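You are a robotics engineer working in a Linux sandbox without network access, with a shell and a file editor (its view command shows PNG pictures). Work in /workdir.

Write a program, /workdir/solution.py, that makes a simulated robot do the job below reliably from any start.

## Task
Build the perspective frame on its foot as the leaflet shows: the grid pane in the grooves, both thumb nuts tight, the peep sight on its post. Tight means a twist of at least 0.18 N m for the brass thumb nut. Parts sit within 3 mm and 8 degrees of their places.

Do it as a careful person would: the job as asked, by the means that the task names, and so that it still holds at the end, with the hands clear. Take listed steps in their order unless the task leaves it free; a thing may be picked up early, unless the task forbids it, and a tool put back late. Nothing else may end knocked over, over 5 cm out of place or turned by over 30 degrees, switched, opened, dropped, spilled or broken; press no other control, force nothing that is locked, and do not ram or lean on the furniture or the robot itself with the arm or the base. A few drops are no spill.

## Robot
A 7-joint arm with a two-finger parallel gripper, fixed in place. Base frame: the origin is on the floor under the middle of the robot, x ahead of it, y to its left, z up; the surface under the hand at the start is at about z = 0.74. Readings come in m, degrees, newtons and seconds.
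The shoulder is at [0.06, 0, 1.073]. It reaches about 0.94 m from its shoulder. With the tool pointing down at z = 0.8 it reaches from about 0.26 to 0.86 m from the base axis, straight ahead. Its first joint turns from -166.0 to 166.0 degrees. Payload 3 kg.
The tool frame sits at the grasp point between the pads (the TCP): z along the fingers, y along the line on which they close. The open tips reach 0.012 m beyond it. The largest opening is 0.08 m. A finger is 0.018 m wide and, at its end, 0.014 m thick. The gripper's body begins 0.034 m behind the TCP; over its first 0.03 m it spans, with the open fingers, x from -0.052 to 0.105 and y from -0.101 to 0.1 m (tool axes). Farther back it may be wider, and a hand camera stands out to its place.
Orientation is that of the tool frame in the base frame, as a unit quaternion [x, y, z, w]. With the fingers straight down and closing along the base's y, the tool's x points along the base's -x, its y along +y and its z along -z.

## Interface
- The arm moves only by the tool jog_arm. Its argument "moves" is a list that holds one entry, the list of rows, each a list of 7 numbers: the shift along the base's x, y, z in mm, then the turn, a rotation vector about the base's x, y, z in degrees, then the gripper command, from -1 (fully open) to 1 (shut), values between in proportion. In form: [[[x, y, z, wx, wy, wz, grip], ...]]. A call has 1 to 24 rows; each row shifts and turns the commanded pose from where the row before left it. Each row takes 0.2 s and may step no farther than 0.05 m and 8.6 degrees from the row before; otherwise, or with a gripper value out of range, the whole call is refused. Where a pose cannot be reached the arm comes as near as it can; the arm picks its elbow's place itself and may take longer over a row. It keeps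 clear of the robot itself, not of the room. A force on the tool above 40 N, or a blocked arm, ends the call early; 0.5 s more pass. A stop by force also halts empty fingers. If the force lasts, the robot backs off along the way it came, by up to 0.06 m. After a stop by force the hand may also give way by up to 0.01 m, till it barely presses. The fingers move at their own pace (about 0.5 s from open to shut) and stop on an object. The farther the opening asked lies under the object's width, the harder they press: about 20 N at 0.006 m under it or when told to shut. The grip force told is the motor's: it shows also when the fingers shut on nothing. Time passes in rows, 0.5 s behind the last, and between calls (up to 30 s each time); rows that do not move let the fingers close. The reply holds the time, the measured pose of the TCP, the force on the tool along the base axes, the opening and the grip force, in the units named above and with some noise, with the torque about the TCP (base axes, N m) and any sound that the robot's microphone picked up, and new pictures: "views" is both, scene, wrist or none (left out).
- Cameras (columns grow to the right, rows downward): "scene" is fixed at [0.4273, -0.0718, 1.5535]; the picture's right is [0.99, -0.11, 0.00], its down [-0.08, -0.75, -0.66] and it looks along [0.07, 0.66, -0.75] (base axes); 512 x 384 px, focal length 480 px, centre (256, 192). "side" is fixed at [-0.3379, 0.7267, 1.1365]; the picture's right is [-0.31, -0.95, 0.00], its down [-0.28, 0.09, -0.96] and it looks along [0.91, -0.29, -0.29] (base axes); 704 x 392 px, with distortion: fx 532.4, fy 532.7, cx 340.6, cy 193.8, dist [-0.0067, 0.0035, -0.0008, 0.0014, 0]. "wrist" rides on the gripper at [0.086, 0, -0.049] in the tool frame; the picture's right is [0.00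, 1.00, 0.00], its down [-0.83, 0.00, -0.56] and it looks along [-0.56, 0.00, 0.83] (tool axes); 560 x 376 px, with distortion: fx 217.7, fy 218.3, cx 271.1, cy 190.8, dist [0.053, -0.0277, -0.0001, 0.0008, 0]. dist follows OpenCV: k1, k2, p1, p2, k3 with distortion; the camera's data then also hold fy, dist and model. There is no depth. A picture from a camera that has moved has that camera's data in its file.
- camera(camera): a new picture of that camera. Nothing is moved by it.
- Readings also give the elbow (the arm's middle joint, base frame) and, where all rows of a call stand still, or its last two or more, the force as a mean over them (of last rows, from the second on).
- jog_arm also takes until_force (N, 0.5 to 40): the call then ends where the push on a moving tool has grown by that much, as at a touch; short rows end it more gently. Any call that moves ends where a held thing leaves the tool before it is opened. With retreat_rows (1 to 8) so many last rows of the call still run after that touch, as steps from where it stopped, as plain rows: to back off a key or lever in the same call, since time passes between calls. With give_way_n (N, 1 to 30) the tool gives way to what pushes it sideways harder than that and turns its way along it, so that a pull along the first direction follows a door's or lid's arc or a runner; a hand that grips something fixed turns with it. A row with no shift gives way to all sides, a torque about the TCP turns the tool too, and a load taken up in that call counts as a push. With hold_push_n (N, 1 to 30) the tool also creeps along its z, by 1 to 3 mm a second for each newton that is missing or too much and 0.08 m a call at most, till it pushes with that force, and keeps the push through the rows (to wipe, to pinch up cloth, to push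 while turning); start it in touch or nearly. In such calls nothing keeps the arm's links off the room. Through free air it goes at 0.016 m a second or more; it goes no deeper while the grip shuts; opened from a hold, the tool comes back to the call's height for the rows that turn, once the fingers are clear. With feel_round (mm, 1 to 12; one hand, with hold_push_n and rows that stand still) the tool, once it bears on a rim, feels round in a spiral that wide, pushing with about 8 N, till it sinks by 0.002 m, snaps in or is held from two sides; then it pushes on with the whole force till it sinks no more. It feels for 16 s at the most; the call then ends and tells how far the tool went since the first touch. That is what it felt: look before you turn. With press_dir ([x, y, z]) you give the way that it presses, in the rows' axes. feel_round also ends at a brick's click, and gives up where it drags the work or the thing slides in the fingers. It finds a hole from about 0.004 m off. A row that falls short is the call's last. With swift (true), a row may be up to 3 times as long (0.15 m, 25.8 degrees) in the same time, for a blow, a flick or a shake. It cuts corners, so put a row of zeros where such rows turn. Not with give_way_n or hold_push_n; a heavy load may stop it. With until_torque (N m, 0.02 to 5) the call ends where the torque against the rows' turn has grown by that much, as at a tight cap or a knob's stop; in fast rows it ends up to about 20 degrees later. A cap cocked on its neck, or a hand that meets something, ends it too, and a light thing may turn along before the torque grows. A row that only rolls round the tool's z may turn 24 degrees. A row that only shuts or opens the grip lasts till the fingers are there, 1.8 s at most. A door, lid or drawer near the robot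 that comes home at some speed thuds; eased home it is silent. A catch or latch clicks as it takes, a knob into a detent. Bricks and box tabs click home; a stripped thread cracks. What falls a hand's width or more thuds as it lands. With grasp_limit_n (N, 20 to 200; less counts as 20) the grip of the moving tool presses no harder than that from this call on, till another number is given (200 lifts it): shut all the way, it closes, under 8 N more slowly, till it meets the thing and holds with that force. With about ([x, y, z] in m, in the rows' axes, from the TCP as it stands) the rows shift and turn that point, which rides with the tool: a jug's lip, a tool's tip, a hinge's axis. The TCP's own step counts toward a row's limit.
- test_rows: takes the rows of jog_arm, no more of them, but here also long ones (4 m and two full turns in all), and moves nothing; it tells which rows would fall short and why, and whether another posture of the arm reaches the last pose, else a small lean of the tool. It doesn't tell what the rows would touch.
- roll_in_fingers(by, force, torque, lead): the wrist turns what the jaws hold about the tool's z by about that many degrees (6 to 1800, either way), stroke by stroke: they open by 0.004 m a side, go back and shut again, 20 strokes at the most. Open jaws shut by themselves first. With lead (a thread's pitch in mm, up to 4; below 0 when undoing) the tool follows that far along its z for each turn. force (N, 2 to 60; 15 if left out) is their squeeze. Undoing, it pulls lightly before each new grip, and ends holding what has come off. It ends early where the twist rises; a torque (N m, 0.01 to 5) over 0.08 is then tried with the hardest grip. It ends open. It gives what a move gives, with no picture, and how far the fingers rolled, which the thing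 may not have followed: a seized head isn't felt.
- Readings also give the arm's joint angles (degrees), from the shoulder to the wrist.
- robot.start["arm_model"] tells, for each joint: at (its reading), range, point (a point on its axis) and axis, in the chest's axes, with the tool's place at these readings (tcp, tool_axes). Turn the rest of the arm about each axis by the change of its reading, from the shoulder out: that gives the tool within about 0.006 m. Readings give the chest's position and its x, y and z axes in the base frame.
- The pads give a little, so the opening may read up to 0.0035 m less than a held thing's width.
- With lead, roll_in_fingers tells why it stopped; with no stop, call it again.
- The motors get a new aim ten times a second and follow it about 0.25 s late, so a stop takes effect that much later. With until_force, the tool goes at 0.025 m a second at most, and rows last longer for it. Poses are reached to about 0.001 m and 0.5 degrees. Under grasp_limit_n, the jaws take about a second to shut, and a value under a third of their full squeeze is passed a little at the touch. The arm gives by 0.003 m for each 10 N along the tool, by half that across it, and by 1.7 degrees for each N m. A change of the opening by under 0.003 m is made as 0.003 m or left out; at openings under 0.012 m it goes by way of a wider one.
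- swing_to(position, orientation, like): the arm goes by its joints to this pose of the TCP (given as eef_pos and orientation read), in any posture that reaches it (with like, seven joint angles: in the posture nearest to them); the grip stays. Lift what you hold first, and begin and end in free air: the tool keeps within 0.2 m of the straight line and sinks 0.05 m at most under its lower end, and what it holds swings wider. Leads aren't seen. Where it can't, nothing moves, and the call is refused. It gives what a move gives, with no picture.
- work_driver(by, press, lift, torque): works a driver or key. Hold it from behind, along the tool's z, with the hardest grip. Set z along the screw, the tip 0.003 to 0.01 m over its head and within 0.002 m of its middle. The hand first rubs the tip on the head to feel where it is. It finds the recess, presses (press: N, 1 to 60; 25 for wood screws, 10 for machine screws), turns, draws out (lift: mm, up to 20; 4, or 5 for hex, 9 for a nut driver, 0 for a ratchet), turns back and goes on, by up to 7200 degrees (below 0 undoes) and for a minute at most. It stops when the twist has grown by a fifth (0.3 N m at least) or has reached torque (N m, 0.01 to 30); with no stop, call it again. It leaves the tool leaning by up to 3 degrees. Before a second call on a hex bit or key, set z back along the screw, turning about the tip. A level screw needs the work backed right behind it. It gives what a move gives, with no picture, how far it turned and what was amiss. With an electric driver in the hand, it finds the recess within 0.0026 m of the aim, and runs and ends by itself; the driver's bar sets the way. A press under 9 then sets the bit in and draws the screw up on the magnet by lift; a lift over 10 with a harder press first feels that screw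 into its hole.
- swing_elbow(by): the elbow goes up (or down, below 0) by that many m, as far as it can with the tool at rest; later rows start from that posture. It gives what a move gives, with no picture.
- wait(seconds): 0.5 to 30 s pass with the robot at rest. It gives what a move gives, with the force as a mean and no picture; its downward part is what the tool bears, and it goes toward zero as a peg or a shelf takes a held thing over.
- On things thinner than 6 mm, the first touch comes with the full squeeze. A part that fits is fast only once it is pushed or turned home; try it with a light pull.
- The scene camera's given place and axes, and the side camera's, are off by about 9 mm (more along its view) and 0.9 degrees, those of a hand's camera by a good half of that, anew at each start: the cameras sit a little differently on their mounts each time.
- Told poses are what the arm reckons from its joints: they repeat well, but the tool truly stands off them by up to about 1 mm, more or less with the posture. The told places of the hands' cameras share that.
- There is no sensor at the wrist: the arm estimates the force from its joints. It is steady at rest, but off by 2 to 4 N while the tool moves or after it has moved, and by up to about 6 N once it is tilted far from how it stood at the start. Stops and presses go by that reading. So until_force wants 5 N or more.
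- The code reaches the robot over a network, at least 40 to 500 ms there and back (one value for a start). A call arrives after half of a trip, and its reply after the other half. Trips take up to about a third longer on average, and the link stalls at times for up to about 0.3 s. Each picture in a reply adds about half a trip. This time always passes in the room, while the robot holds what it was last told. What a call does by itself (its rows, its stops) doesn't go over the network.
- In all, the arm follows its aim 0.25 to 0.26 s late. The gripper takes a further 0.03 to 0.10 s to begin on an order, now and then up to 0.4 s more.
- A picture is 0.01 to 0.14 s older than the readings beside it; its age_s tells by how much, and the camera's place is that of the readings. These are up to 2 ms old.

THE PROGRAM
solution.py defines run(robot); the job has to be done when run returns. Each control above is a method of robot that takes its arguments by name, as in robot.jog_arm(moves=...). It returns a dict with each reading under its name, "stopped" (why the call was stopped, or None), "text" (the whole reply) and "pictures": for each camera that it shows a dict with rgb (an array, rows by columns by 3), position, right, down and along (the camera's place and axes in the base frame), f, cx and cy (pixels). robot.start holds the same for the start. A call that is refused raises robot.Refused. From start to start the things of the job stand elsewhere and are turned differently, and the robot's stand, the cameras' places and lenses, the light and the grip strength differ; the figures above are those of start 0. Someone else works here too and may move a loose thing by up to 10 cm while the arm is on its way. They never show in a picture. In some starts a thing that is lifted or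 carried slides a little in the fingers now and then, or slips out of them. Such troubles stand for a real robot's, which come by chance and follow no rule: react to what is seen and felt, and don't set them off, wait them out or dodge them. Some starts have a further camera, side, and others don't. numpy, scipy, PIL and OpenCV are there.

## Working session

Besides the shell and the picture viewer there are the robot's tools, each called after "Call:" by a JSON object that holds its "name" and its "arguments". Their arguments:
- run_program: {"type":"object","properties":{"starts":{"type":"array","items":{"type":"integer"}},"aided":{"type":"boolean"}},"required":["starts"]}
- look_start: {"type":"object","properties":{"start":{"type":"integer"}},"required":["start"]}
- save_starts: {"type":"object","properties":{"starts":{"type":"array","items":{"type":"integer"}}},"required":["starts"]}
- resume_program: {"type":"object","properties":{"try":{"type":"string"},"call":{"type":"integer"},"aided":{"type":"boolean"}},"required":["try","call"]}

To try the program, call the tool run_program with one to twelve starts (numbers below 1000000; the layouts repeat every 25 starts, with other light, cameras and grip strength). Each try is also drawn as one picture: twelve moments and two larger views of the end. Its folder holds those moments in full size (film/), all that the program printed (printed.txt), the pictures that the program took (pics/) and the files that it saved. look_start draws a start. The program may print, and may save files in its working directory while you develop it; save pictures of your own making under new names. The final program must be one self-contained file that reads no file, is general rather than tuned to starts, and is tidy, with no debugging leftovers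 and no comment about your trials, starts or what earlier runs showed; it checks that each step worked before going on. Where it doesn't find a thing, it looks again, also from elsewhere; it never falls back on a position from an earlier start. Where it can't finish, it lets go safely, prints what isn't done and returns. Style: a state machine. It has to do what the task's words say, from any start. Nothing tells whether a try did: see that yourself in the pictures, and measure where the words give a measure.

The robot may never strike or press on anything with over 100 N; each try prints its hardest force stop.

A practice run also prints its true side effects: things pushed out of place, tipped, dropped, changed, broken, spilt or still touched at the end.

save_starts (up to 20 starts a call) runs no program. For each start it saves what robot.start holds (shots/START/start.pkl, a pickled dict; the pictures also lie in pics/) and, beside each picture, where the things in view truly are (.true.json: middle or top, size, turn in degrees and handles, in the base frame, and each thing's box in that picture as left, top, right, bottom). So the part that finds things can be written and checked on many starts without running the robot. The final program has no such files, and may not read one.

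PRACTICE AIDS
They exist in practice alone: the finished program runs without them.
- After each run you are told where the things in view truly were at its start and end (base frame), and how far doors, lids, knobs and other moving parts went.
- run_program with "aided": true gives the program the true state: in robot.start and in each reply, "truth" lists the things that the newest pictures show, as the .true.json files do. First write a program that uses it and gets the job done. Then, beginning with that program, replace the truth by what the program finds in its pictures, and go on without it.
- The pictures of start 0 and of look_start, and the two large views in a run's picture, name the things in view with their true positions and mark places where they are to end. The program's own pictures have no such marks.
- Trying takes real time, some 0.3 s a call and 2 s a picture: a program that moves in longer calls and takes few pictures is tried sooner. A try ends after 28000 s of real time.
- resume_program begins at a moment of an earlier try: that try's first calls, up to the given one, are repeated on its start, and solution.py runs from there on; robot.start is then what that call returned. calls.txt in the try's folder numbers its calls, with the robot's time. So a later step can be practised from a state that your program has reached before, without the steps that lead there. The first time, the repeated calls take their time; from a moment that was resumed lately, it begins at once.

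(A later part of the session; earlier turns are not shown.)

```bash
cd /workdir && cat src/b_models.py
```

```text
# --------------------------------------------------------------------------------------
# The kit. Board axes: x along its length, y away from the robot, z up from the table (mm)
# --------------------------------------------------------------------------------------
TABLE_HEIGHT = 0.74
BOARD_SIZE = (680, 310)
BOARD_TOP = 12
FOOT_SIZE = (240, 190)
FOOT_TOP = 36
ROD_X, ROD_Y, ROD_TOP = 90, 60, 178
MORTISE_Y, MORTISE_DEPTH = -68, 14
SILL_FLOOR = 12
STILE_HEIGHT = 110
STILE_BORE = -2.5
RAIL_HEIGHT = 12
POST_SHOULDER = 60.5
PANE_SIZE = (163, 3.6, 109)
HALF_TURN = turn(Z, 180)


def spot(x, y, z, heading=0.0):
    return shift(x * MM, y * MM, z * MM) @ turn(Z, heading)


def board_shape():
    shape = Shape(10).prism(centred(*BOARD_SIZE), 0, BOARD_TOP)
    shape.solid(centred(176, 22, 240, 90), BOARD_TOP, 30).solid(centred(34, 26, 200, 0), BOARD_TOP, 28.5)
    for x, y in itertools.product((1, -1), repeat=2):
        shape.solid(centred(30, 8, x * 113, y * 99.5), BOARD_TOP, 21)
        shape.solid(centred(8, 30, x * 124.5, y * 88), BOARD_TOP, 21)
    for x in (183, 247):
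        shape.solid(ring(6, x, -86, 8), BOARD_TOP, 17)
    for y in (-50, 50):
        shape.solid(ring(6, -305, y, 8), BOARD_TOP, 48)
    return shape.finish()


def foot_shape():
    shape = Shape(4).prism(centred(*FOOT_SIZE), 16, FOOT_TOP, ends=(False, True))
    shape.mark(centred(18.8, 10.8, 0, MORTISE_Y), FOOT_TOP).mark(rectangle(-110, -20, -83, -67), FOOT_TOP)
    for side in (1, -1):
        shape.prism(ring(6, side * ROD_X, ROD_Y, 16), FOOT_TOP, ROD_TOP, ends=(False, False))
    return shape.finish()


def room_shape():
    """The leaflet, leaning back behind the board, and the wall behind it."""
    leaflet = np.array([[174, 0], [330, 0], [330, 272], [318, 272]], float)
    return Shape().solid(leaflet, -215, 215, ALONG_X).solid(rectangle(-700, 700, 330, 500), 0, 900).finish()


def sill_shape():
    section = np.array([[-13.4, 0], [13.4, 0], [13.4, 18], [11, 18], [9.4, SILL_FLOOR],
                        [-9.4, SILL_FLOOR], [-11, 18], [-13.4, 18]])
    pieces = [rectangle(-13.4, 13.4, 0, SILL_FLOOR), section[1:5], section[[5, 6, 7, 0]]]
    shape = Shape(2.5).prism(section, -108, 108, ALONG_X, pieces)
    for side in (1, -1):
        shape.mark(ring(7, side * ROD_X, 0, 12), SILL_FLOOR).mark(ring(7, side * ROD_X, 0, 12), 0, -1)
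    return shape.finish()


def rail_shape():
    shape = Shape(2.5).prism(centred(216, 18), 0, RAIL_HEIGHT)
    for side in (1, -1):
        shape.mark(ring(7, side * ROD_X, 0, 12), RAIL_HEIGHT).mark(ring(7, side * ROD_X, 0, 12), 0, -1)
    return shape.finish()


def stile_shape():
    section = np.array([[-11.5, -9], [11.5, -9], [11.5, -2.5], [5.5, -2.5], [5.5, 2.5], [11.5, 2.5],
                        [11.5, 9], [-11.5, 9]])
    pieces = [rectangle(-11.5, 5.5, -9, 9), rectangle(0, 11.5, -9, -2.5), rectangle(0, 11.5, 2.5, 9)]
    bore = ring(7, STILE_BORE, 0, 12)
    return Shape().prism(section, 0, STILE_HEIGHT, pieces=pieces).mark(bore, STILE_HEIGHT).mark(bore, 0, -1).finish()


def pane_shape():
    shape = Shape(3).prism(centred(*PANE_SIZE[:2]), 0, PANE_SIZE[2])
    for face in (1, -1):
        for x in range(-72, 73, 24):
            shape.line((x, face * 1.8, 6.5), (x, face * 1.8, 102.5), face * Y, face * Y, kind=2)
        for z in np.arange(6.5, 103, 24):
            shape.line((-72, face * 1.8, z), (72, face * 1.8, z), face * Y, face * Y, kind=2)
    return shape.finish()


def nut_shape():
    hole = ring(6.6, sides=12)
    shape = Shape(1.5).prism(ring(28, sides=14), 4, 14).prism(ring(14, sides=14), 0, 4, ends=(True, False))
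    return shape.mark(hole, 14).mark(hole, 0, -1).finish()


def post_shape():
    return Shape().prism(centred(18, 10), 0, POST_SHOULDER).prism(centred(11, 6), POST_SHOULDER, 70.5).finish()


def sight_shape():
    shape = Shape(1.5).prism(centred(20, 14), 0, 16).prism(ring(30, 0, 29, 28), -2.5, 2.5, ALONG_Y)
    for face in (1, -1):
        shape.mark(ring(7, 0, 29, 12), face * 2.5, face, ALONG_Y)
    return shape.finish()


class Kind:
    """What is known of one sort of part.

    rests: the turns that lay it on one of its steady sides. twins: the turns that leave it unchanged.
    grips: for the jaws, (closing axis, width, points to close on), in mm.
    close_up: the shape to look for from between the fingers, if that is another.
    """

    def __init__(self, name, shape, colour, rests, twins, grips, close_up=None):
        self.name, self.shape, self.colour, self.grips = name, shape, colour, grips
        self.close_up = close_up or shape
        self.rests = [np.eye(4)] + [turn(axis, degrees) for axis, degrees in rests]
        middle = pose(shape.middle)
        self.twins = [np.eye(4)] + [middle @ turn(axis, degrees) @ inverse(middle) for axis, degrees in twins]
        self.skin = shape.skin(4 * MM)
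        core = shape.skin(2 * MM, 1.6 * MM)
        self.core = core[np.random.default_rng(0).permutation(len(core))[:60]]

    def levelled(self, place):
        """The place turned about the part's middle until it lies on the nearest steady side."""
        ups = [place[:3, :3] @ (rest @ twin)[2, :3] for rest in self.rests for twin in self.twins]
        up = max(ups, key=lambda direction: direction[2])
        centre = pose(carry(place, self.shape.middle))
        return centre @ turn(unit(np.cross(up, Z)), angle_between(up, Z)) @ inverse(centre) @ place


ON_ANY_SIDE = [(X, 90), (X, -90), (Y, 90), (Y, -90)]
ANY_WAY_ROUND = [(X, 180), (Y, 180), (Z, 180)]
ALONG_A_BAR = (0, 28.5, 50, 72, 96)
SILL = Kind("sill", sill_shape(), "wood", [(X, 90), (X, -90), (X, 180)], [(Z, 180)],
            [(Y, 26.8, [(x, 0, 12) for x in ALONG_A_BAR]), (Z, 18, [(x, 0, 9) for x in ALONG_A_BAR])])
RAIL = Kind("head rail", rail_shape(), "wood", [(X, 90), (X, -90), (X, 180)], ANY_WAY_ROUND,
            [(axis, width, [(x, 0, 6) for x in ALONG_A_BAR]) for axis, width in ((Y, 18), (Z, 12))])
STILE = Kind("stile", stile_shape(), "wood", ON_ANY_SIDE, [(X, 180)],
             [(axis, width, [(0, 0, z) for z in (98, 80, 55)]) for axis, width in ((X, 23), (Y, 18))])
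PANE = Kind("grid pane", pane_shape(), "grid", [(X, 90)], ANY_WAY_ROUND,
            [(Y, 3.6, [(x, 0, 99) for x in (8, 30, 50, 58, 70)])],
            Shape(0.8).prism(centred(*PANE_SIZE[:2]), 0, PANE_SIZE[2]).finish())
NUT = Kind("thumb nut", nut_shape(), "brass", [(X, 90), (X, -90), (X, 180)], [(Z, k * 360 / 14) for k in range(1, 14)],
           [(axis, 27.3, [(0, 0, 10)]) for axis in (X, Y)])
POST = Kind("post", post_shape(), "wood", ON_ANY_SIDE, [(Z, 180)],
            [(axis, width, [(0, 0, z) for z in (51, 38, 20)]) for axis, width in ((X, 18), (Y, 10))])
SIGHT = Kind("peep sight", sight_shape(), "black", [(X, 99), (X, -99), (Y, 80), (Y, -80), (Y, 90)], [(Z, 180)],
             [(Y, 14, [(0, 0, 10)]), (Y, 5, [(0, 0, 30)]), (X, 20, [(0, 0, 7)]), (X, 30, [(0, 0, 29)])])
BOARD, FOOT, ROOM = board_shape(), foot_shape(), room_shape()
HOLDERS = {STILE: [spot(-302.5, 50, BOARD_TOP), spot(-302.5, -50, BOARD_TOP)],
           PANE: [spot(240, 90, 16)], POST: [spot(200, 0, 16)]}


class Seat:
    """A part's place in the foot's axes.

    The part goes in from depth mm above it, is pressed home with press newtons, and is steered
    by a point up to guide mm above its own bottom.
    """

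    def __init__(self, name, kind, place, depth, press, guide=0):
        self.name, self.kind, self.place, self.press = name, kind, place, press
        self.depth, self.guide = depth * MM, guide * MM

    def course(self, height, lean=0.0):
        """The part's pose at this height over the seat, leaning towards the robot by lean degrees."""
        pivot = shift(*self.place[:2, 3], self.place[2, 3] + height + np.clip(self.depth - height, 0, self.guide))
        return pivot @ turn(X, lean) @ inverse(pivot) @ shift(z=height) @ self.place

    def holds(self, place, reach=2.5 * MM, rise=2.5 * MM):
        """Whether a part at this place (in the foot's axes) is in the seat, or no more than rise above it."""
        middle = self.kind.shape.middle
        way = carry(place, middle) - carry(self.place, middle)
        turns = [inverse(self.place @ twin) @ place for twin in self.kind.twins]
        angle = min(angle_between(off[:3, 2], Z) if self.kind is NUT else math.degrees(np.linalg.norm(rotation_vector(off)))
                    for off in turns)
        return np.linalg.norm(way[:2]) < reach and -reach < way[2] < rise and angle < 7


def leaflet_steps():
    floor = FOOT_TOP + SILL_FLOOR
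    head = floor + STILE_HEIGHT
    crown = head + RAIL_HEIGHT
    socket = FOOT_TOP - MORTISE_DEPTH
    return [Seat("the sill", SILL, spot(0, ROD_Y, FOOT_TOP), ROD_TOP - FOOT_TOP, 8, SILL_FLOOR / 2),
            Seat("the right stile", STILE, spot(ROD_X + STILE_BORE, ROD_Y, floor, 180), ROD_TOP - floor, 8),
            Seat("the left stile", STILE, spot(-ROD_X - STILE_BORE, ROD_Y, floor), ROD_TOP - floor, 8),
            Seat("the grid pane", PANE, spot(0, ROD_Y, floor), STILE_HEIGHT, 8, 100),
            Seat("the head rail", RAIL, spot(0, ROD_Y, head), ROD_TOP - head, 8, RAIL_HEIGHT / 2),
            Seat("the right thumb nut", NUT, spot(ROD_X, ROD_Y, crown), ROD_TOP - crown, 8),
            Seat("the left thumb nut", NUT, spot(-ROD_X, ROD_Y, crown), ROD_TOP - crown, 8),
            Seat("the post", POST, spot(0, MORTISE_Y, socket), MORTISE_DEPTH, 12),
            Seat("the peep sight", SIGHT, spot(0, MORTISE_Y, socket + POST_SHOULDER), 9.5, 12)]


# --------------------------------------------------------------------------------------
# The hand, in tool axes
# --------------------------------------------------------------------------------------
CAMERA_TILT = math.radians(34.2)
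CAMERA_MOUNT = pose((0.0858, 0, -0.0484), np.c_[Y, [-math.cos(CAMERA_TILT), 0, -math.sin(CAMERA_TILT)],
                                                [-math.sin(CAMERA_TILT), 0, math.cos(CAMERA_TILT)]])
POINTING_DOWN = pose(rotation=np.diag([-1.0, 1.0, -1.0]))
PANE_HOLD = spot(8, 0, 99, 180) @ POINTING_DOWN


def palm_shape():
    body = np.array([[-32, -126], [32, -126], [32, -90], [21, -34], [-21, -34], [-32, -90]], float)
    shape = Shape().solid(body, -103, 103, ALONG_Y).solid(rectangle(-52, -20, -18, 18), -86, -44)
    shape.solid(centred(27, 27), -23, 4, CAMERA_MOUNT)
    shape.solid(np.array([[20, -100], [26, -110], [90, -68], [84, -58]], float), -6, 6, ALONG_Y)
    shape.solid(ring(96, sides=12), -265, -105).solid(rectangle(-38, 38, -92, 0), -160, -105)
    return shape.finish()


@functools.lru_cache(maxsize=None)
def finger_shape(opening, spare=0.0):
    """Both fingers at this opening (m), made thicker all round by spare (mm)."""
    shape = Shape()
    inner = opening / 2 / MM - spare
    for side in (np.eye(4), HALF_TURN):
        shape.solid(rectangle(-9 - spare, 9 + spare, inner, inner + 14 + 2 * spare), -9, 12 + spare, side)
        shank = np.array([[inner + 7, -40], [inner + 27 + 2 * spare, -40], [inner + 27 + 2 * spare, -28],
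                          [inner + 16 + 2 * spare, -7], [inner + 3, -7]])
        shape.solid(shank, -10.5 - spare, 10.5 + spare, side @ ALONG_X)
    return shape.finish()


PALM = palm_shape()
```

```bash
cd /workdir && cat src/c_vision.py
```

```text
# --------------------------------------------------------------------------------------
# Seeing: a known shape is laid over a picture and moved until its lines meet the edges there
# --------------------------------------------------------------------------------------
class Picture:
    """A picture with its camera. A wrist picture also knows the tool pose and the fingers in it."""

    LENS_RADIUS = 1.12

    def __init__(self, data, arm=None, mount=None):
        self.rgb = data["rgb"]
        self.height, self.width = self.rgb.shape[:2]
        self.focal = np.array([data["f"], data.get("fy", data["f"])])
        self.centre = np.array([data["cx"], data["cy"]])
        self.bend = np.array(data.get("dist", np.zeros(5)), float)
        self.tone = cv2.GaussianBlur((255 * (self.rgb / 255.0) ** 1.5).astype(np.float32), (0, 0), 0.6)
        axes = Rotation.from_matrix(np.c_[data["right"], data["down"], data["along"]]).as_matrix()
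        self.camera = pose(data["position"], axes)
        self.screens = []
        if arm is not None:
            self.tool = pose(arm.pose[:3, 3], axes @ CAMERA_MOUNT[:3, :3].T)
            self.camera = self.tool @ mount
            self.screens = [(finger_shape(arm.opening, 1.5), self.tool)]

    def project(self, points):
        """The pixels of points in the base frame, and which of them the picture covers."""
        local = (points - self.camera[:3, 3]) @ self.camera[:3, :3]
        depth = np.maximum(local[..., 2], 1e-3)
        x, y = local[..., 0] / depth, local[..., 1] / depth
        square = np.minimum(x * x + y * y, 2.5)
        k1, k2, p1, p2, k3 = self.bend
        scale = 1 + square * (k1 + square * (k2 + square * k3))
        pixels = np.stack([x * scale + 2 * p1 * x * y + p2 * (square + 2 * x * x),
                           y * scale + 2 * p2 * x * y + p1 * (square + 2 * y * y)], -1) * self.focal + self.centre
        covered = (depth > 0.02) & (square < self.LENS_RADIUS ** 2) & (pixels[..., 0] > 3) & (pixels[..., 1] > 3)
        return pixels, covered & (pixels[..., 0] < self.width - 4) & (pixels[..., 1] < self.height - 4)

    def sample(self, image, points):
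        """The values of an image at points in the base frame; zero where it does not cover them."""
        pixels, covered = self.project(points)
        pixels = (pixels * covered[..., None] + 0.5).astype(int)
        values = image[pixels[..., 1], pixels[..., 0]]
        values[~covered] = 0
        return values

    def shades(self):
        """For each pixel: how red, how yellow and how bright it is, as logarithms."""
        red, green, blue = np.log(cv2.GaussianBlur(self.rgb.astype(np.float32), (0, 0), 0.8) + 6).transpose(2, 0, 1)
        return np.dstack([red - green, green - blue, green])

    def cover(self, solids):
        """1 for the pixels that these solids, given by their corners, fill."""
        filled = np.zeros((self.height, self.width), np.uint8)
        for corners in solids:
            pixels, covered = self.project(corners)
            if covered.any():
                cv2.fillConvexPoly(filled, cv2.convexHull(pixels.clip(-2000, 2000).round().astype(np.int32)), 1)
        return cv2.dilate(filled, np.ones((3, 3), np.uint8))

    def ballot(self, colour, pale, things, board):
        """For each pixel: how well it has the colour, and how far that counts.

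        Fingers don't count, nor does colour that belongs to a thing whose place is known.
        """
        red, yellow, bright = (self.shades() - pale).transpose(2, 0, 1)
        match = ramp(yellow - red, 0.25, 0.45)
        if colour == "wood":
            match = ramp(red, 0.18, 0.36) * ramp(yellow, 0, 0.2) * (1 - match)
        elif colour == "black":
            tiles = [carry(board, np.c_[centred(68, 62, x, y), np.full(4, BOARD_TOP)] * MM)
                     for x in range(-306, 307, 68) for y in range(-124, 125, 62)]
            match = ramp(bright + 0.8 * self.cover(tiles), -0.5, -1.0) * ramp(yellow, 0.25, 0.05)
        known = self.cover([carry(place, corners) for shape, place in things if shape is not ROOM
                            for corners in shape.corners[shape in (BOARD, FOOT):]])
        seen = 1.0 - self.cover([carry(place, corners) for shape, place in self.screens for corners in shape.corners])
        return np.dstack([match * (1 - known) * seen, (1 - match * known) * seen])

    def edges(self, pixels, normals, reach, strokes):
        """How far along each normal the nearest clear edge (or dark stroke) lies, and its contrast."""
        steps = np.arange(-reach - 1.5, reach + 1.6, 0.5)
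        profile = 0
        for aside in (-1, 0, 1):
            spots = (pixels + aside * normals[:, ::-1] * [-1, 1])[:, None] + steps[:, None] * normals[:, None]
            profile = profile + cv2.remap(self.tone, spots.astype(np.float32), None, cv2.INTER_CUBIC,
                                          borderMode=cv2.BORDER_REPLICATE) / 3
        profile = profile / (profile.mean((1, 2), keepdims=True) + 20)
        contrast = np.linalg.norm(profile[:, 2:] - profile[:, :-2], axis=2)
        if strokes.any():
            grey = profile[strokes].mean(2)
            before, after = grey[:, :-6], grey[:, 6:]
            trough = np.maximum(0, (before + after) / 2 - grey[:, 3:-3] - 0.25 * np.abs(before - after))
            contrast[strokes] = np.pad(trough, ((0, 0), (2, 2)), "edge")
        steps, middle = steps[2:-2], contrast[:, 1:-1]
        peaks = (middle >= contrast[:, :-2]) & (middle > contrast[:, 2:])
        merit = peaks * np.minimum(middle, 0.25) * np.exp(-0.5 * (steps / (0.6 * reach)) ** 2)
        rows, best = np.arange(len(pixels)), merit.argmax(1)
        left, peak, right = (contrast[rows, best + k] for k in range(3))
        between = np.clip(0.5 * (left - right) / np.minimum(left - 2 * peak + right, -1e-9), -0.5, 0.5)
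        return steps[best] + 0.5 * between, peak * (merit[rows, best] > 0)


class Outline:
    """The points on a shape's lines that one picture can show, with the shape at a given place."""

    def __init__(self, picture, shape, place, screens):
        self.picture, self.shape = picture, shape
        eye = picture.camera[:3, 3]
        to_eye = carry(inverse(place), eye) - shape.points
        first, second = (np.sum(to_eye * face, 1) > 0 for face in (shape.first, shape.second))
        points = carry(place, shape.points)
        pixels, covered = picture.project(points)
        shown = np.flatnonzero(covered & np.where(shape.kinds == 1, first != second, first | second))
        for screen, where in [(shape, place)] + picture.screens + screens:
            back = inverse(where)
            shown = shown[~screen.blocks(carry(back, eye), carry(back, points[shown]))]
        self.shown = shown
        _, pixels, self.normals, length = self.lay(place)
        self.share = np.minimum(1, length * shape.spacing * MM / 3) * np.where(self.crowded(pixels), 0.15, 1)
        outward = (shape.first + shape.second)[shown] @ place[:3, :3].T
        side = np.sum((picture.project(points[shown] + 1e-4 * outward)[0] - pixels) * self.normals, 1)
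        self.rim = np.sign(side) * (first != second)[shown]

    def crowded(self, pixels):
        """Points with another line so close beside them that the two edges run together."""
        crowded = np.zeros(len(pixels), bool)
        if len(pixels):
            one, other = cKDTree(pixels).query_pairs(4.0, output_type="ndarray").T
            gap = np.abs(np.sum((pixels[one] - pixels[other]) * self.normals[one], 1))
            alike = np.abs(np.sum(self.normals[one] * self.normals[other], 1)) > 0.97
            close = alike & (gap > 0.5) & (gap < 2.2)
            crowded[one[close]] = crowded[other[close]] = True
        return crowded

    def lay(self, place):
        points = carry(place, self.shape.points[self.shown])
        pixels = self.picture.project(points)[0]
        along = self.picture.project(points + 1e-4 * self.shape.tangents[self.shown] @ place[:3, :3].T)[0] - pixels
        return points, pixels, unit(along)[:, ::-1] * [-1, 1], np.linalg.norm(along, axis=1) / 1e-4

    def measure(self, place, reach):
        """Finds the edges; keeps their misses (pixels), weights and slopes (pixels for each metre)."""
        self.points, pixels, normals, _ = self.lay(place)
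        self.miss, contrast = self.picture.edges(pixels, normals, reach, self.shape.kinds[self.shown] == 2)
        self.slope = np.stack([np.sum((self.picture.project(self.points + 1e-6 * axis)[0] - pixels) * normals, 1)
                               for axis in (X, Y, Z)], 1) / 1e-6
        clear = np.clip((contrast - 0.05) / 0.12, 0, 1)
        scatter = max(0.5, reach / 3)
        self.weight = self.share * clear / scatter ** 2 / (1 + (self.miss / scatter) ** 2) ** 2
        self.met = clear * np.exp(-0.5 * (self.miss / 0.7) ** 2)

    def motion(self, frame):
        """How the lines move in the picture for a nudge of the frame that carries the shape."""
        turning = np.cross(self.points - frame[:3, 3], self.slope)
        return np.c_[self.slope @ frame[:3, :3], turning @ frame[:3, :3]]


def spread(across, up, lean, twist):
    """Standard deviations of a pose: mm across and along z, degrees of lean and of twist about z."""
    return np.r_[np.array([across, across, up]) * MM, np.radians([lean, lean, twist])]


class Fit:
    """A shape fitted to pictures, starting from a guess that may be off by doubt along the frame's axes.

    support is the part of its outline that lies on edges, evidence the amount of line that does.
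    """

    def __init__(self, pictures, shape, guess, doubt, screens, reaches=(4, 3, 2, 1.5, 1.5), frame=None):
        origin = pose(carry(guess, shape.middle)) if frame is None else frame
        frame, self.place = origin, guess
        self.support = self.evidence = self.amount = 0.0
        for turn_number, reach in enumerate(reaches):
            if turn_number % 3 == 0:
                outlines = [Outline(picture, shape, self.place, screens) for picture in pictures]
                outlines = [outline for outline in outlines if len(outline.shown) > 5]
                if not outlines:
                    return
            normal = np.diag(np.r_[doubt, 0.2] ** -2.0)
            pull = -normal @ np.r_[offset(origin, frame), 0]
            for outline in outlines:
                outline.measure(self.place, reach)
                slopes = np.c_[outline.motion(frame), outline.rim]
                normal += slopes.T @ (slopes * outline.weight[:, None])
                pull += slopes.T @ (outline.weight * outline.miss)
            frame = nudge(frame, np.linalg.solve(normal, pull)[:6])
            self.place = frame @ inverse(origin) @ guess
        share, met, rim, strokes = (np.concatenate(values) for values in zip(
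            *[(o.share, o.met, o.rim, shape.kinds[o.shown] == 2) for o in outlines]))
        telling = share * np.where((rim != 0) | strokes, 1, 0.3)
        self.amount = telling.sum()
        self.evidence = telling @ met
        self.support = self.evidence / (self.amount + 2)


def pane_shift(picture, place):
    """How far the pane stands along its length from this place, judged by both corners of the end under the camera."""
    shifts = np.arange(-25, 25, 0.1)
    steepness = np.linalg.norm(cv2.Sobel(picture.tone, -1, 0, 1, scale=0.25), axis=2) / (picture.tone.mean(2) + 20)
    merit = -np.abs(shifts) / 100
    for level in (0, PANE_SIZE[2]):
        corners = np.stack(np.meshgrid(PANE_SIZE[0] / 2 + shifts, np.linspace(-1, 1, 5), level), -1)[:, :, 0]
        pixels, covered = picture.project(carry(place, corners * MM))
        contrast = (cv2.remap(steepness, pixels.astype(np.float32), None, cv2.INTER_LINEAR) * covered).mean(0)
        merit += np.sqrt(np.minimum(contrast, 0.5))
        DEBUG.curves.append(contrast)  # DEBUG
    return shifts[merit.argmax()] * MM


def calibrate(pictures, board):
    """Fits the camera's seat on the hand, the board and the foot to pictures from several sides.

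    The hand's true pose is allowed to stand a little off the told one in each picture.
    """
    places = [board, board]
    mount, slips = CAMERA_MOUNT, np.zeros((len(pictures), 6))
    for reach in (14, 14, 10, 10, 7, 7, 5, 4, 3, 2, 2, 1.5, 1.5):
        fine = reach <= 3
        doubts = np.r_[[5 * MM] * 3, [0.01] * 3, np.tile(spread(20, 1 if fine else 0.2, 0.02, 3), 2),
                       np.tile(spread(0.3, 0.3, 0.05, 0.05) * (1 if fine else 0.05), len(pictures))]
        normal = np.diag(doubts ** -2.0)
        pull = -normal @ np.r_[offset(CAMERA_MOUNT, mount), offset(board, places[0]), offset(board, places[1]), slips.ravel()]
        tie = np.diag((spread(1, 0.1, 0.02, 0.5) * (1 if fine else 0.05)) ** -2.0)
        normal[6:18, 6:18] += np.block([[tie, -tie], [-tie, tie]])
        pull[6:18] += np.outer([1, -1], tie @ offset(*places)).ravel()
        met = amount = 0
        for number, picture in enumerate(pictures):
            tool = nudge(picture.tool, slips[number])
            picture.camera = tool @ mount
            for index, shape in enumerate((BOARD, FOOT)):
                outline = Outline(picture, shape, places[index], [((FOOT, BOARD)[index], places[1 - index])])
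                if len(outline.shown) < 5:
                    continue
                outline.measure(places[index], reach)
                slopes = np.zeros((len(outline.shown), len(doubts)))
                slopes[:, :6] = -outline.motion(picture.camera)
                slopes[:, 6 + 6 * index:12 + 6 * index] = outline.motion(places[index])
                slopes[:, 18 + 6 * number:24 + 6 * number] = -outline.motion(tool)
                normal += slopes.T @ (slopes * outline.weight[:, None])
                pull += slopes.T @ (outline.weight * outline.miss)
                met, amount = met + outline.share @ outline.met, amount + outline.share.sum()
        step = np.linalg.solve(normal, pull).reshape(-1, 6)
        mount, slips = nudge(mount, step[0]), slips + step[3:]
        places = [nudge(place, change) for place, change in zip(places, step[1:3])]
    for picture, slip in zip(pictures, slips):
        picture.camera = nudge(picture.tool, slip) @ mount
    DEBUG.slips = slips  # DEBUG
    return mount, places[0], places[1], met / max(amount, 1)


def find_board(pictures, shoulder):
    """A rough place for the board, a blue-grey oblong with the pale foot in its middle, or None."""
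    cell = 5 * MM
    xs, ys = np.meshgrid(np.arange(-1.3, 1.3, cell), np.arange(-1.3, 1.3, cell))
    levels = np.stack([np.stack([xs, ys, np.full(xs.shape, TABLE_HEIGHT + top * MM)], -1) for top in (BOARD_TOP, FOOT_TOP)])
    votes, voters = np.zeros((2, *levels.shape[:3]), np.float32)
    for picture in pictures:
        colour = cv2.GaussianBlur(picture.rgb.astype(np.float32), (0, 0), 1) + 8
        blueness = np.log(colour[..., 2] / colour[..., 0])
        usual = np.percentile(blueness[colour[..., 1] > np.median(colour[..., 1])], 35)
        votes += picture.sample(np.clip((blueness - usual - 0.22) / 0.12, -1, 1), levels)
        voters += picture.project(levels)[1]
    votes /= np.maximum(voters, 1)
    in_reach = np.hypot(xs - shoulder[0], ys - shoulder[1]) < 0.9
    xs, ys = np.meshgrid(*[np.arange(-80, 81) * cell / MM] * 2)
    best, found = 0.3, None
    for heading in np.arange(0, 180, 1.5):
        x, y = np.abs(np.tensordot(turn(Z, -heading)[:2, :2], [xs, ys], 1))
        board, around, foot, beside = ((x < length / 2 + more) & (y < depth / 2 + more)
                                       for length, depth in (BOARD_SIZE, FOOT_SIZE) for more in (0, 20))
        blue, pale = board & ~beside, around & ~board
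        patterns = (blue / blue.sum() - 0.5 * pale / pale.sum(), -0.5 * foot / foot.sum())
        match = sum(cv2.filter2D(vote, -1, pattern.astype(np.float32) / 2) for vote, pattern in zip(votes, patterns))
        _, merit, _, (column, row) = cv2.minMaxLoc(match, in_reach.astype(np.uint8))
        if merit > best:
            best, found = merit, shift(*levels[0, row, column, :2], TABLE_HEIGHT) @ turn(Z, heading)
    DEBUG.merit = best  # DEBUG
    if found is not None and found[:3, 1] @ (found[:3, 3] - shoulder) < 0:
        found = found @ HALF_TURN
    return found


def pale_wood(pictures, foot):
    """The shade of the foot's top where it is lit. Other colours are judged against it."""
    xs, ys = np.meshgrid(np.linspace(-100, 100, 12), np.linspace(-50, 80, 8))
    points = carry(foot, np.c_[xs.ravel(), ys.ravel(), np.full(xs.size, FOOT_TOP)] * MM)
    shades = np.vstack([picture.sample(picture.shades(), points)[picture.project(points)[1]] for picture in pictures])
    return np.median(shades[shades[:, 2] >= np.median(shades[:, 2])], 0)


MERIT = operator.attrgetter("merit")


class Search:
    """Looks for a part by its colour in pictures from several sides, then lets its edges decide."""

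    def __init__(self, pictures, kind, pale, things, board):
        self.pictures, self.kind, self.things, self.board = pictures, kind, things, board
        self.relief = Relief(board, things)
        self.random = np.random.default_rng(len(pictures))
        self.ballots = [picture.ballot(kind.colour, pale, things, board) for picture in pictures]

    def votes(self, points):
        """How well the pictures agree that the part's colour is at these points."""
        found = sum(picture.sample(ballot, points) for picture, ballot in zip(self.pictures, self.ballots))
        return found[..., 0] / (found[..., 1] + 0.5)

    def patches(self):
        """Clusters of points that have the colour, the most convincing first. The floor's run off the table."""
        axes = np.arange(-570, 571, 6), np.arange(-402, 271, 6), np.arange(4, 215, 6)
        grid = carry(self.board, np.stack(np.meshgrid(*axes), -1) * MM)
        gaps, votes = self.relief.gaps(grid, 2), np.zeros(grid.shape[:3])
        free = gaps > 2 * MM
        free[free] = ~ROOM.holds(carry(self.relief.back, grid[free]), 14 * MM)
        low = free & (gaps < 25 * MM)
        votes[low] = self.votes(grid[low])
        high = free & ~low & (gaps < 2 * self.kind.shape.radius)
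        high &= (cv2.dilate(votes.max(2), np.ones((41, 41))) > 0.5)[..., None]
        votes[high] = self.votes(grid[high])
        labels, count = ndimage.label(votes > 0.5, np.ones((3, 3, 3)))
        weights = ndimage.sum(low * votes ** 6, labels, np.arange(count + 1))
        weights[[0, *labels[0].ravel(), *labels[:, [0, -1]].ravel()]] = 0
        return [grid[labels == label] for label in np.argsort(-weights)[:4] if weights[label] > 0.7]

    def guesses(self, seeds, rest, leaning):
        """Poses drawn at random round the seeds, lying this way up or leaning, and bred towards the colour."""
        kind, draw, count, kept = self.kind, self.random, 600, 8
        first, second = seeds[draw.integers(len(seeds), size=(2, count))]
        along = unit(second - first + draw.normal(0, 2 * MM, (count, 3)))
        headings, slopes = np.arctan2(along[:, 1], along[:, 0]), np.arcsin(along[:, 2]) * leaning
        lengthwise = turn(Z, 90 * np.ptp(carry(rest, kind.shape.hull), axis=0)[:2].round(3).argmax()) @ rest
        places = stack(first, headings[:, None] * Z) @ stack(0 * first, -slopes[:, None] * Y) @ lengthwise
        places = places @ stack(-kind.core[draw.integers(len(kind.core), size=count)], 0 * first)
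        places = self.relief.settle(places, kind.core)
        places = places[np.argsort(-self.votes(carry(places, kind.core)).mean(1))[:kept]]
        for size in np.geomspace(8 * MM, 1 * MM, 12):
            changes = self.jolts(kept * 16, size, [1, 1, 0, leaning, leaning, 1], rest).reshape(kept, 16, 4, 4)
            changes[:, 0] = np.eye(4)
            young = self.relief.settle(places[:, None] @ changes, kind.skin[::3])
            merits = self.votes(carry(young, kind.core)).mean(2)
            places = young[np.arange(kept), merits.argmax(1)]
        places = places[np.argsort(-merits.max(1))[:3]]
        middle = pose(carry(places[0], kind.shape.middle))
        turns = range(30, 360, 30) if kind.shape.radius < 35 * MM and not leaning else ()
        return [*places, *(middle @ turn(Z, degrees) @ inverse(middle) @ places[0] for degrees in turns)]

    def judge(self, guess, flat=False):
        doubt = spread(4, 0.5, 0.1, 8) if flat else spread(4, 4, 12, 12)
        fit = Fit(self.pictures, self.kind.shape, guess, doubt, self.things, (6, 4, 3, 2, 1.5, 1.5),
                  pose(carry(guess, self.kind.shape.middle)))
        core = carry(fit.place, self.kind.core)
        gap = self.relief.gaps(core).min()
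        resting = ramp(gap, -4 * MM, -1 * MM) * ramp(gap, 12 * MM, 6 * MM)
        fit.merit = fit.support * ramp(self.votes(core).mean(), 0.1, 0.4) * resting * (1.06 if flat else 1)
        return fit

    def jolts(self, count, size, free=1, frame=np.eye(4)):
        """Random small moves of the part, each taking its corners about that far."""
        levers = np.linalg.norm(np.ptp(carry(frame, self.kind.shape.hull), axis=0) / 2 * (1 - np.eye(3)), axis=1)
        steps = self.random.normal(0, size, (count, 6)) * (self.random.random((count, 6)) < 0.6) * free
        middle = pose(self.kind.shape.middle) @ inverse(frame)
        return middle @ stack(steps[:, :3], steps[:, 3:] / levers) @ inverse(middle)

    def polish(self, fit):
        """Tries the fit jolted, turned over and laid flat for as long as that improves it."""
        middle = pose(self.kind.shape.middle)
        flips = [middle @ turn(axis, degrees) @ inverse(middle) for axis in (X, Y, Z) for degrees in (25, -25, 45, 90, -90, 180)]
        flips += [pose(np.eye(3)[np.ptp(self.kind.shape.hull, axis=0).argmax()] * way * MM) for way in (6, -6, 12, -12)]
        for _ in range(7):
            guesses = fit.place @ np.array([*flips, *self.jolts(8 if fit.merit > 0.75 else 24, 4 * MM)])
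            fits = [self.judge(guess) for guess in self.relief.settle(guesses, self.kind.skin)]
            for other in (fit, max(fits, key=MERIT)):
                fits.append(self.judge(self.relief.settle(self.kind.levelled(other.place), self.kind.skin), True))
            before, fit = fit, max([fit] + fits, key=MERIT)
            if np.abs(fit.place - before.place)[:3].max() < 2 * MM or fit.merit < before.merit + 0.005:
                break
        return fit

    def best(self):
        """The best fit, or None if nothing has the colour."""
        fits = []
        for seeds in self.patches():
            fits += [self.judge(guess, not leaning) for rest in self.kind.rests for leaning in (0, 1)
                     for guess in self.guesses(seeds, rest, leaning)]
            if max(map(MERIT, fits)) > 0.7:
                break
        polished = []
        for fit in sorted(fits, key=MERIT, reverse=True)[:3]:
            polished.append(self.polish(fit))
            if polished[-1].merit > 0.8:
                break
        return max(polished, key=MERIT, default=None)
```

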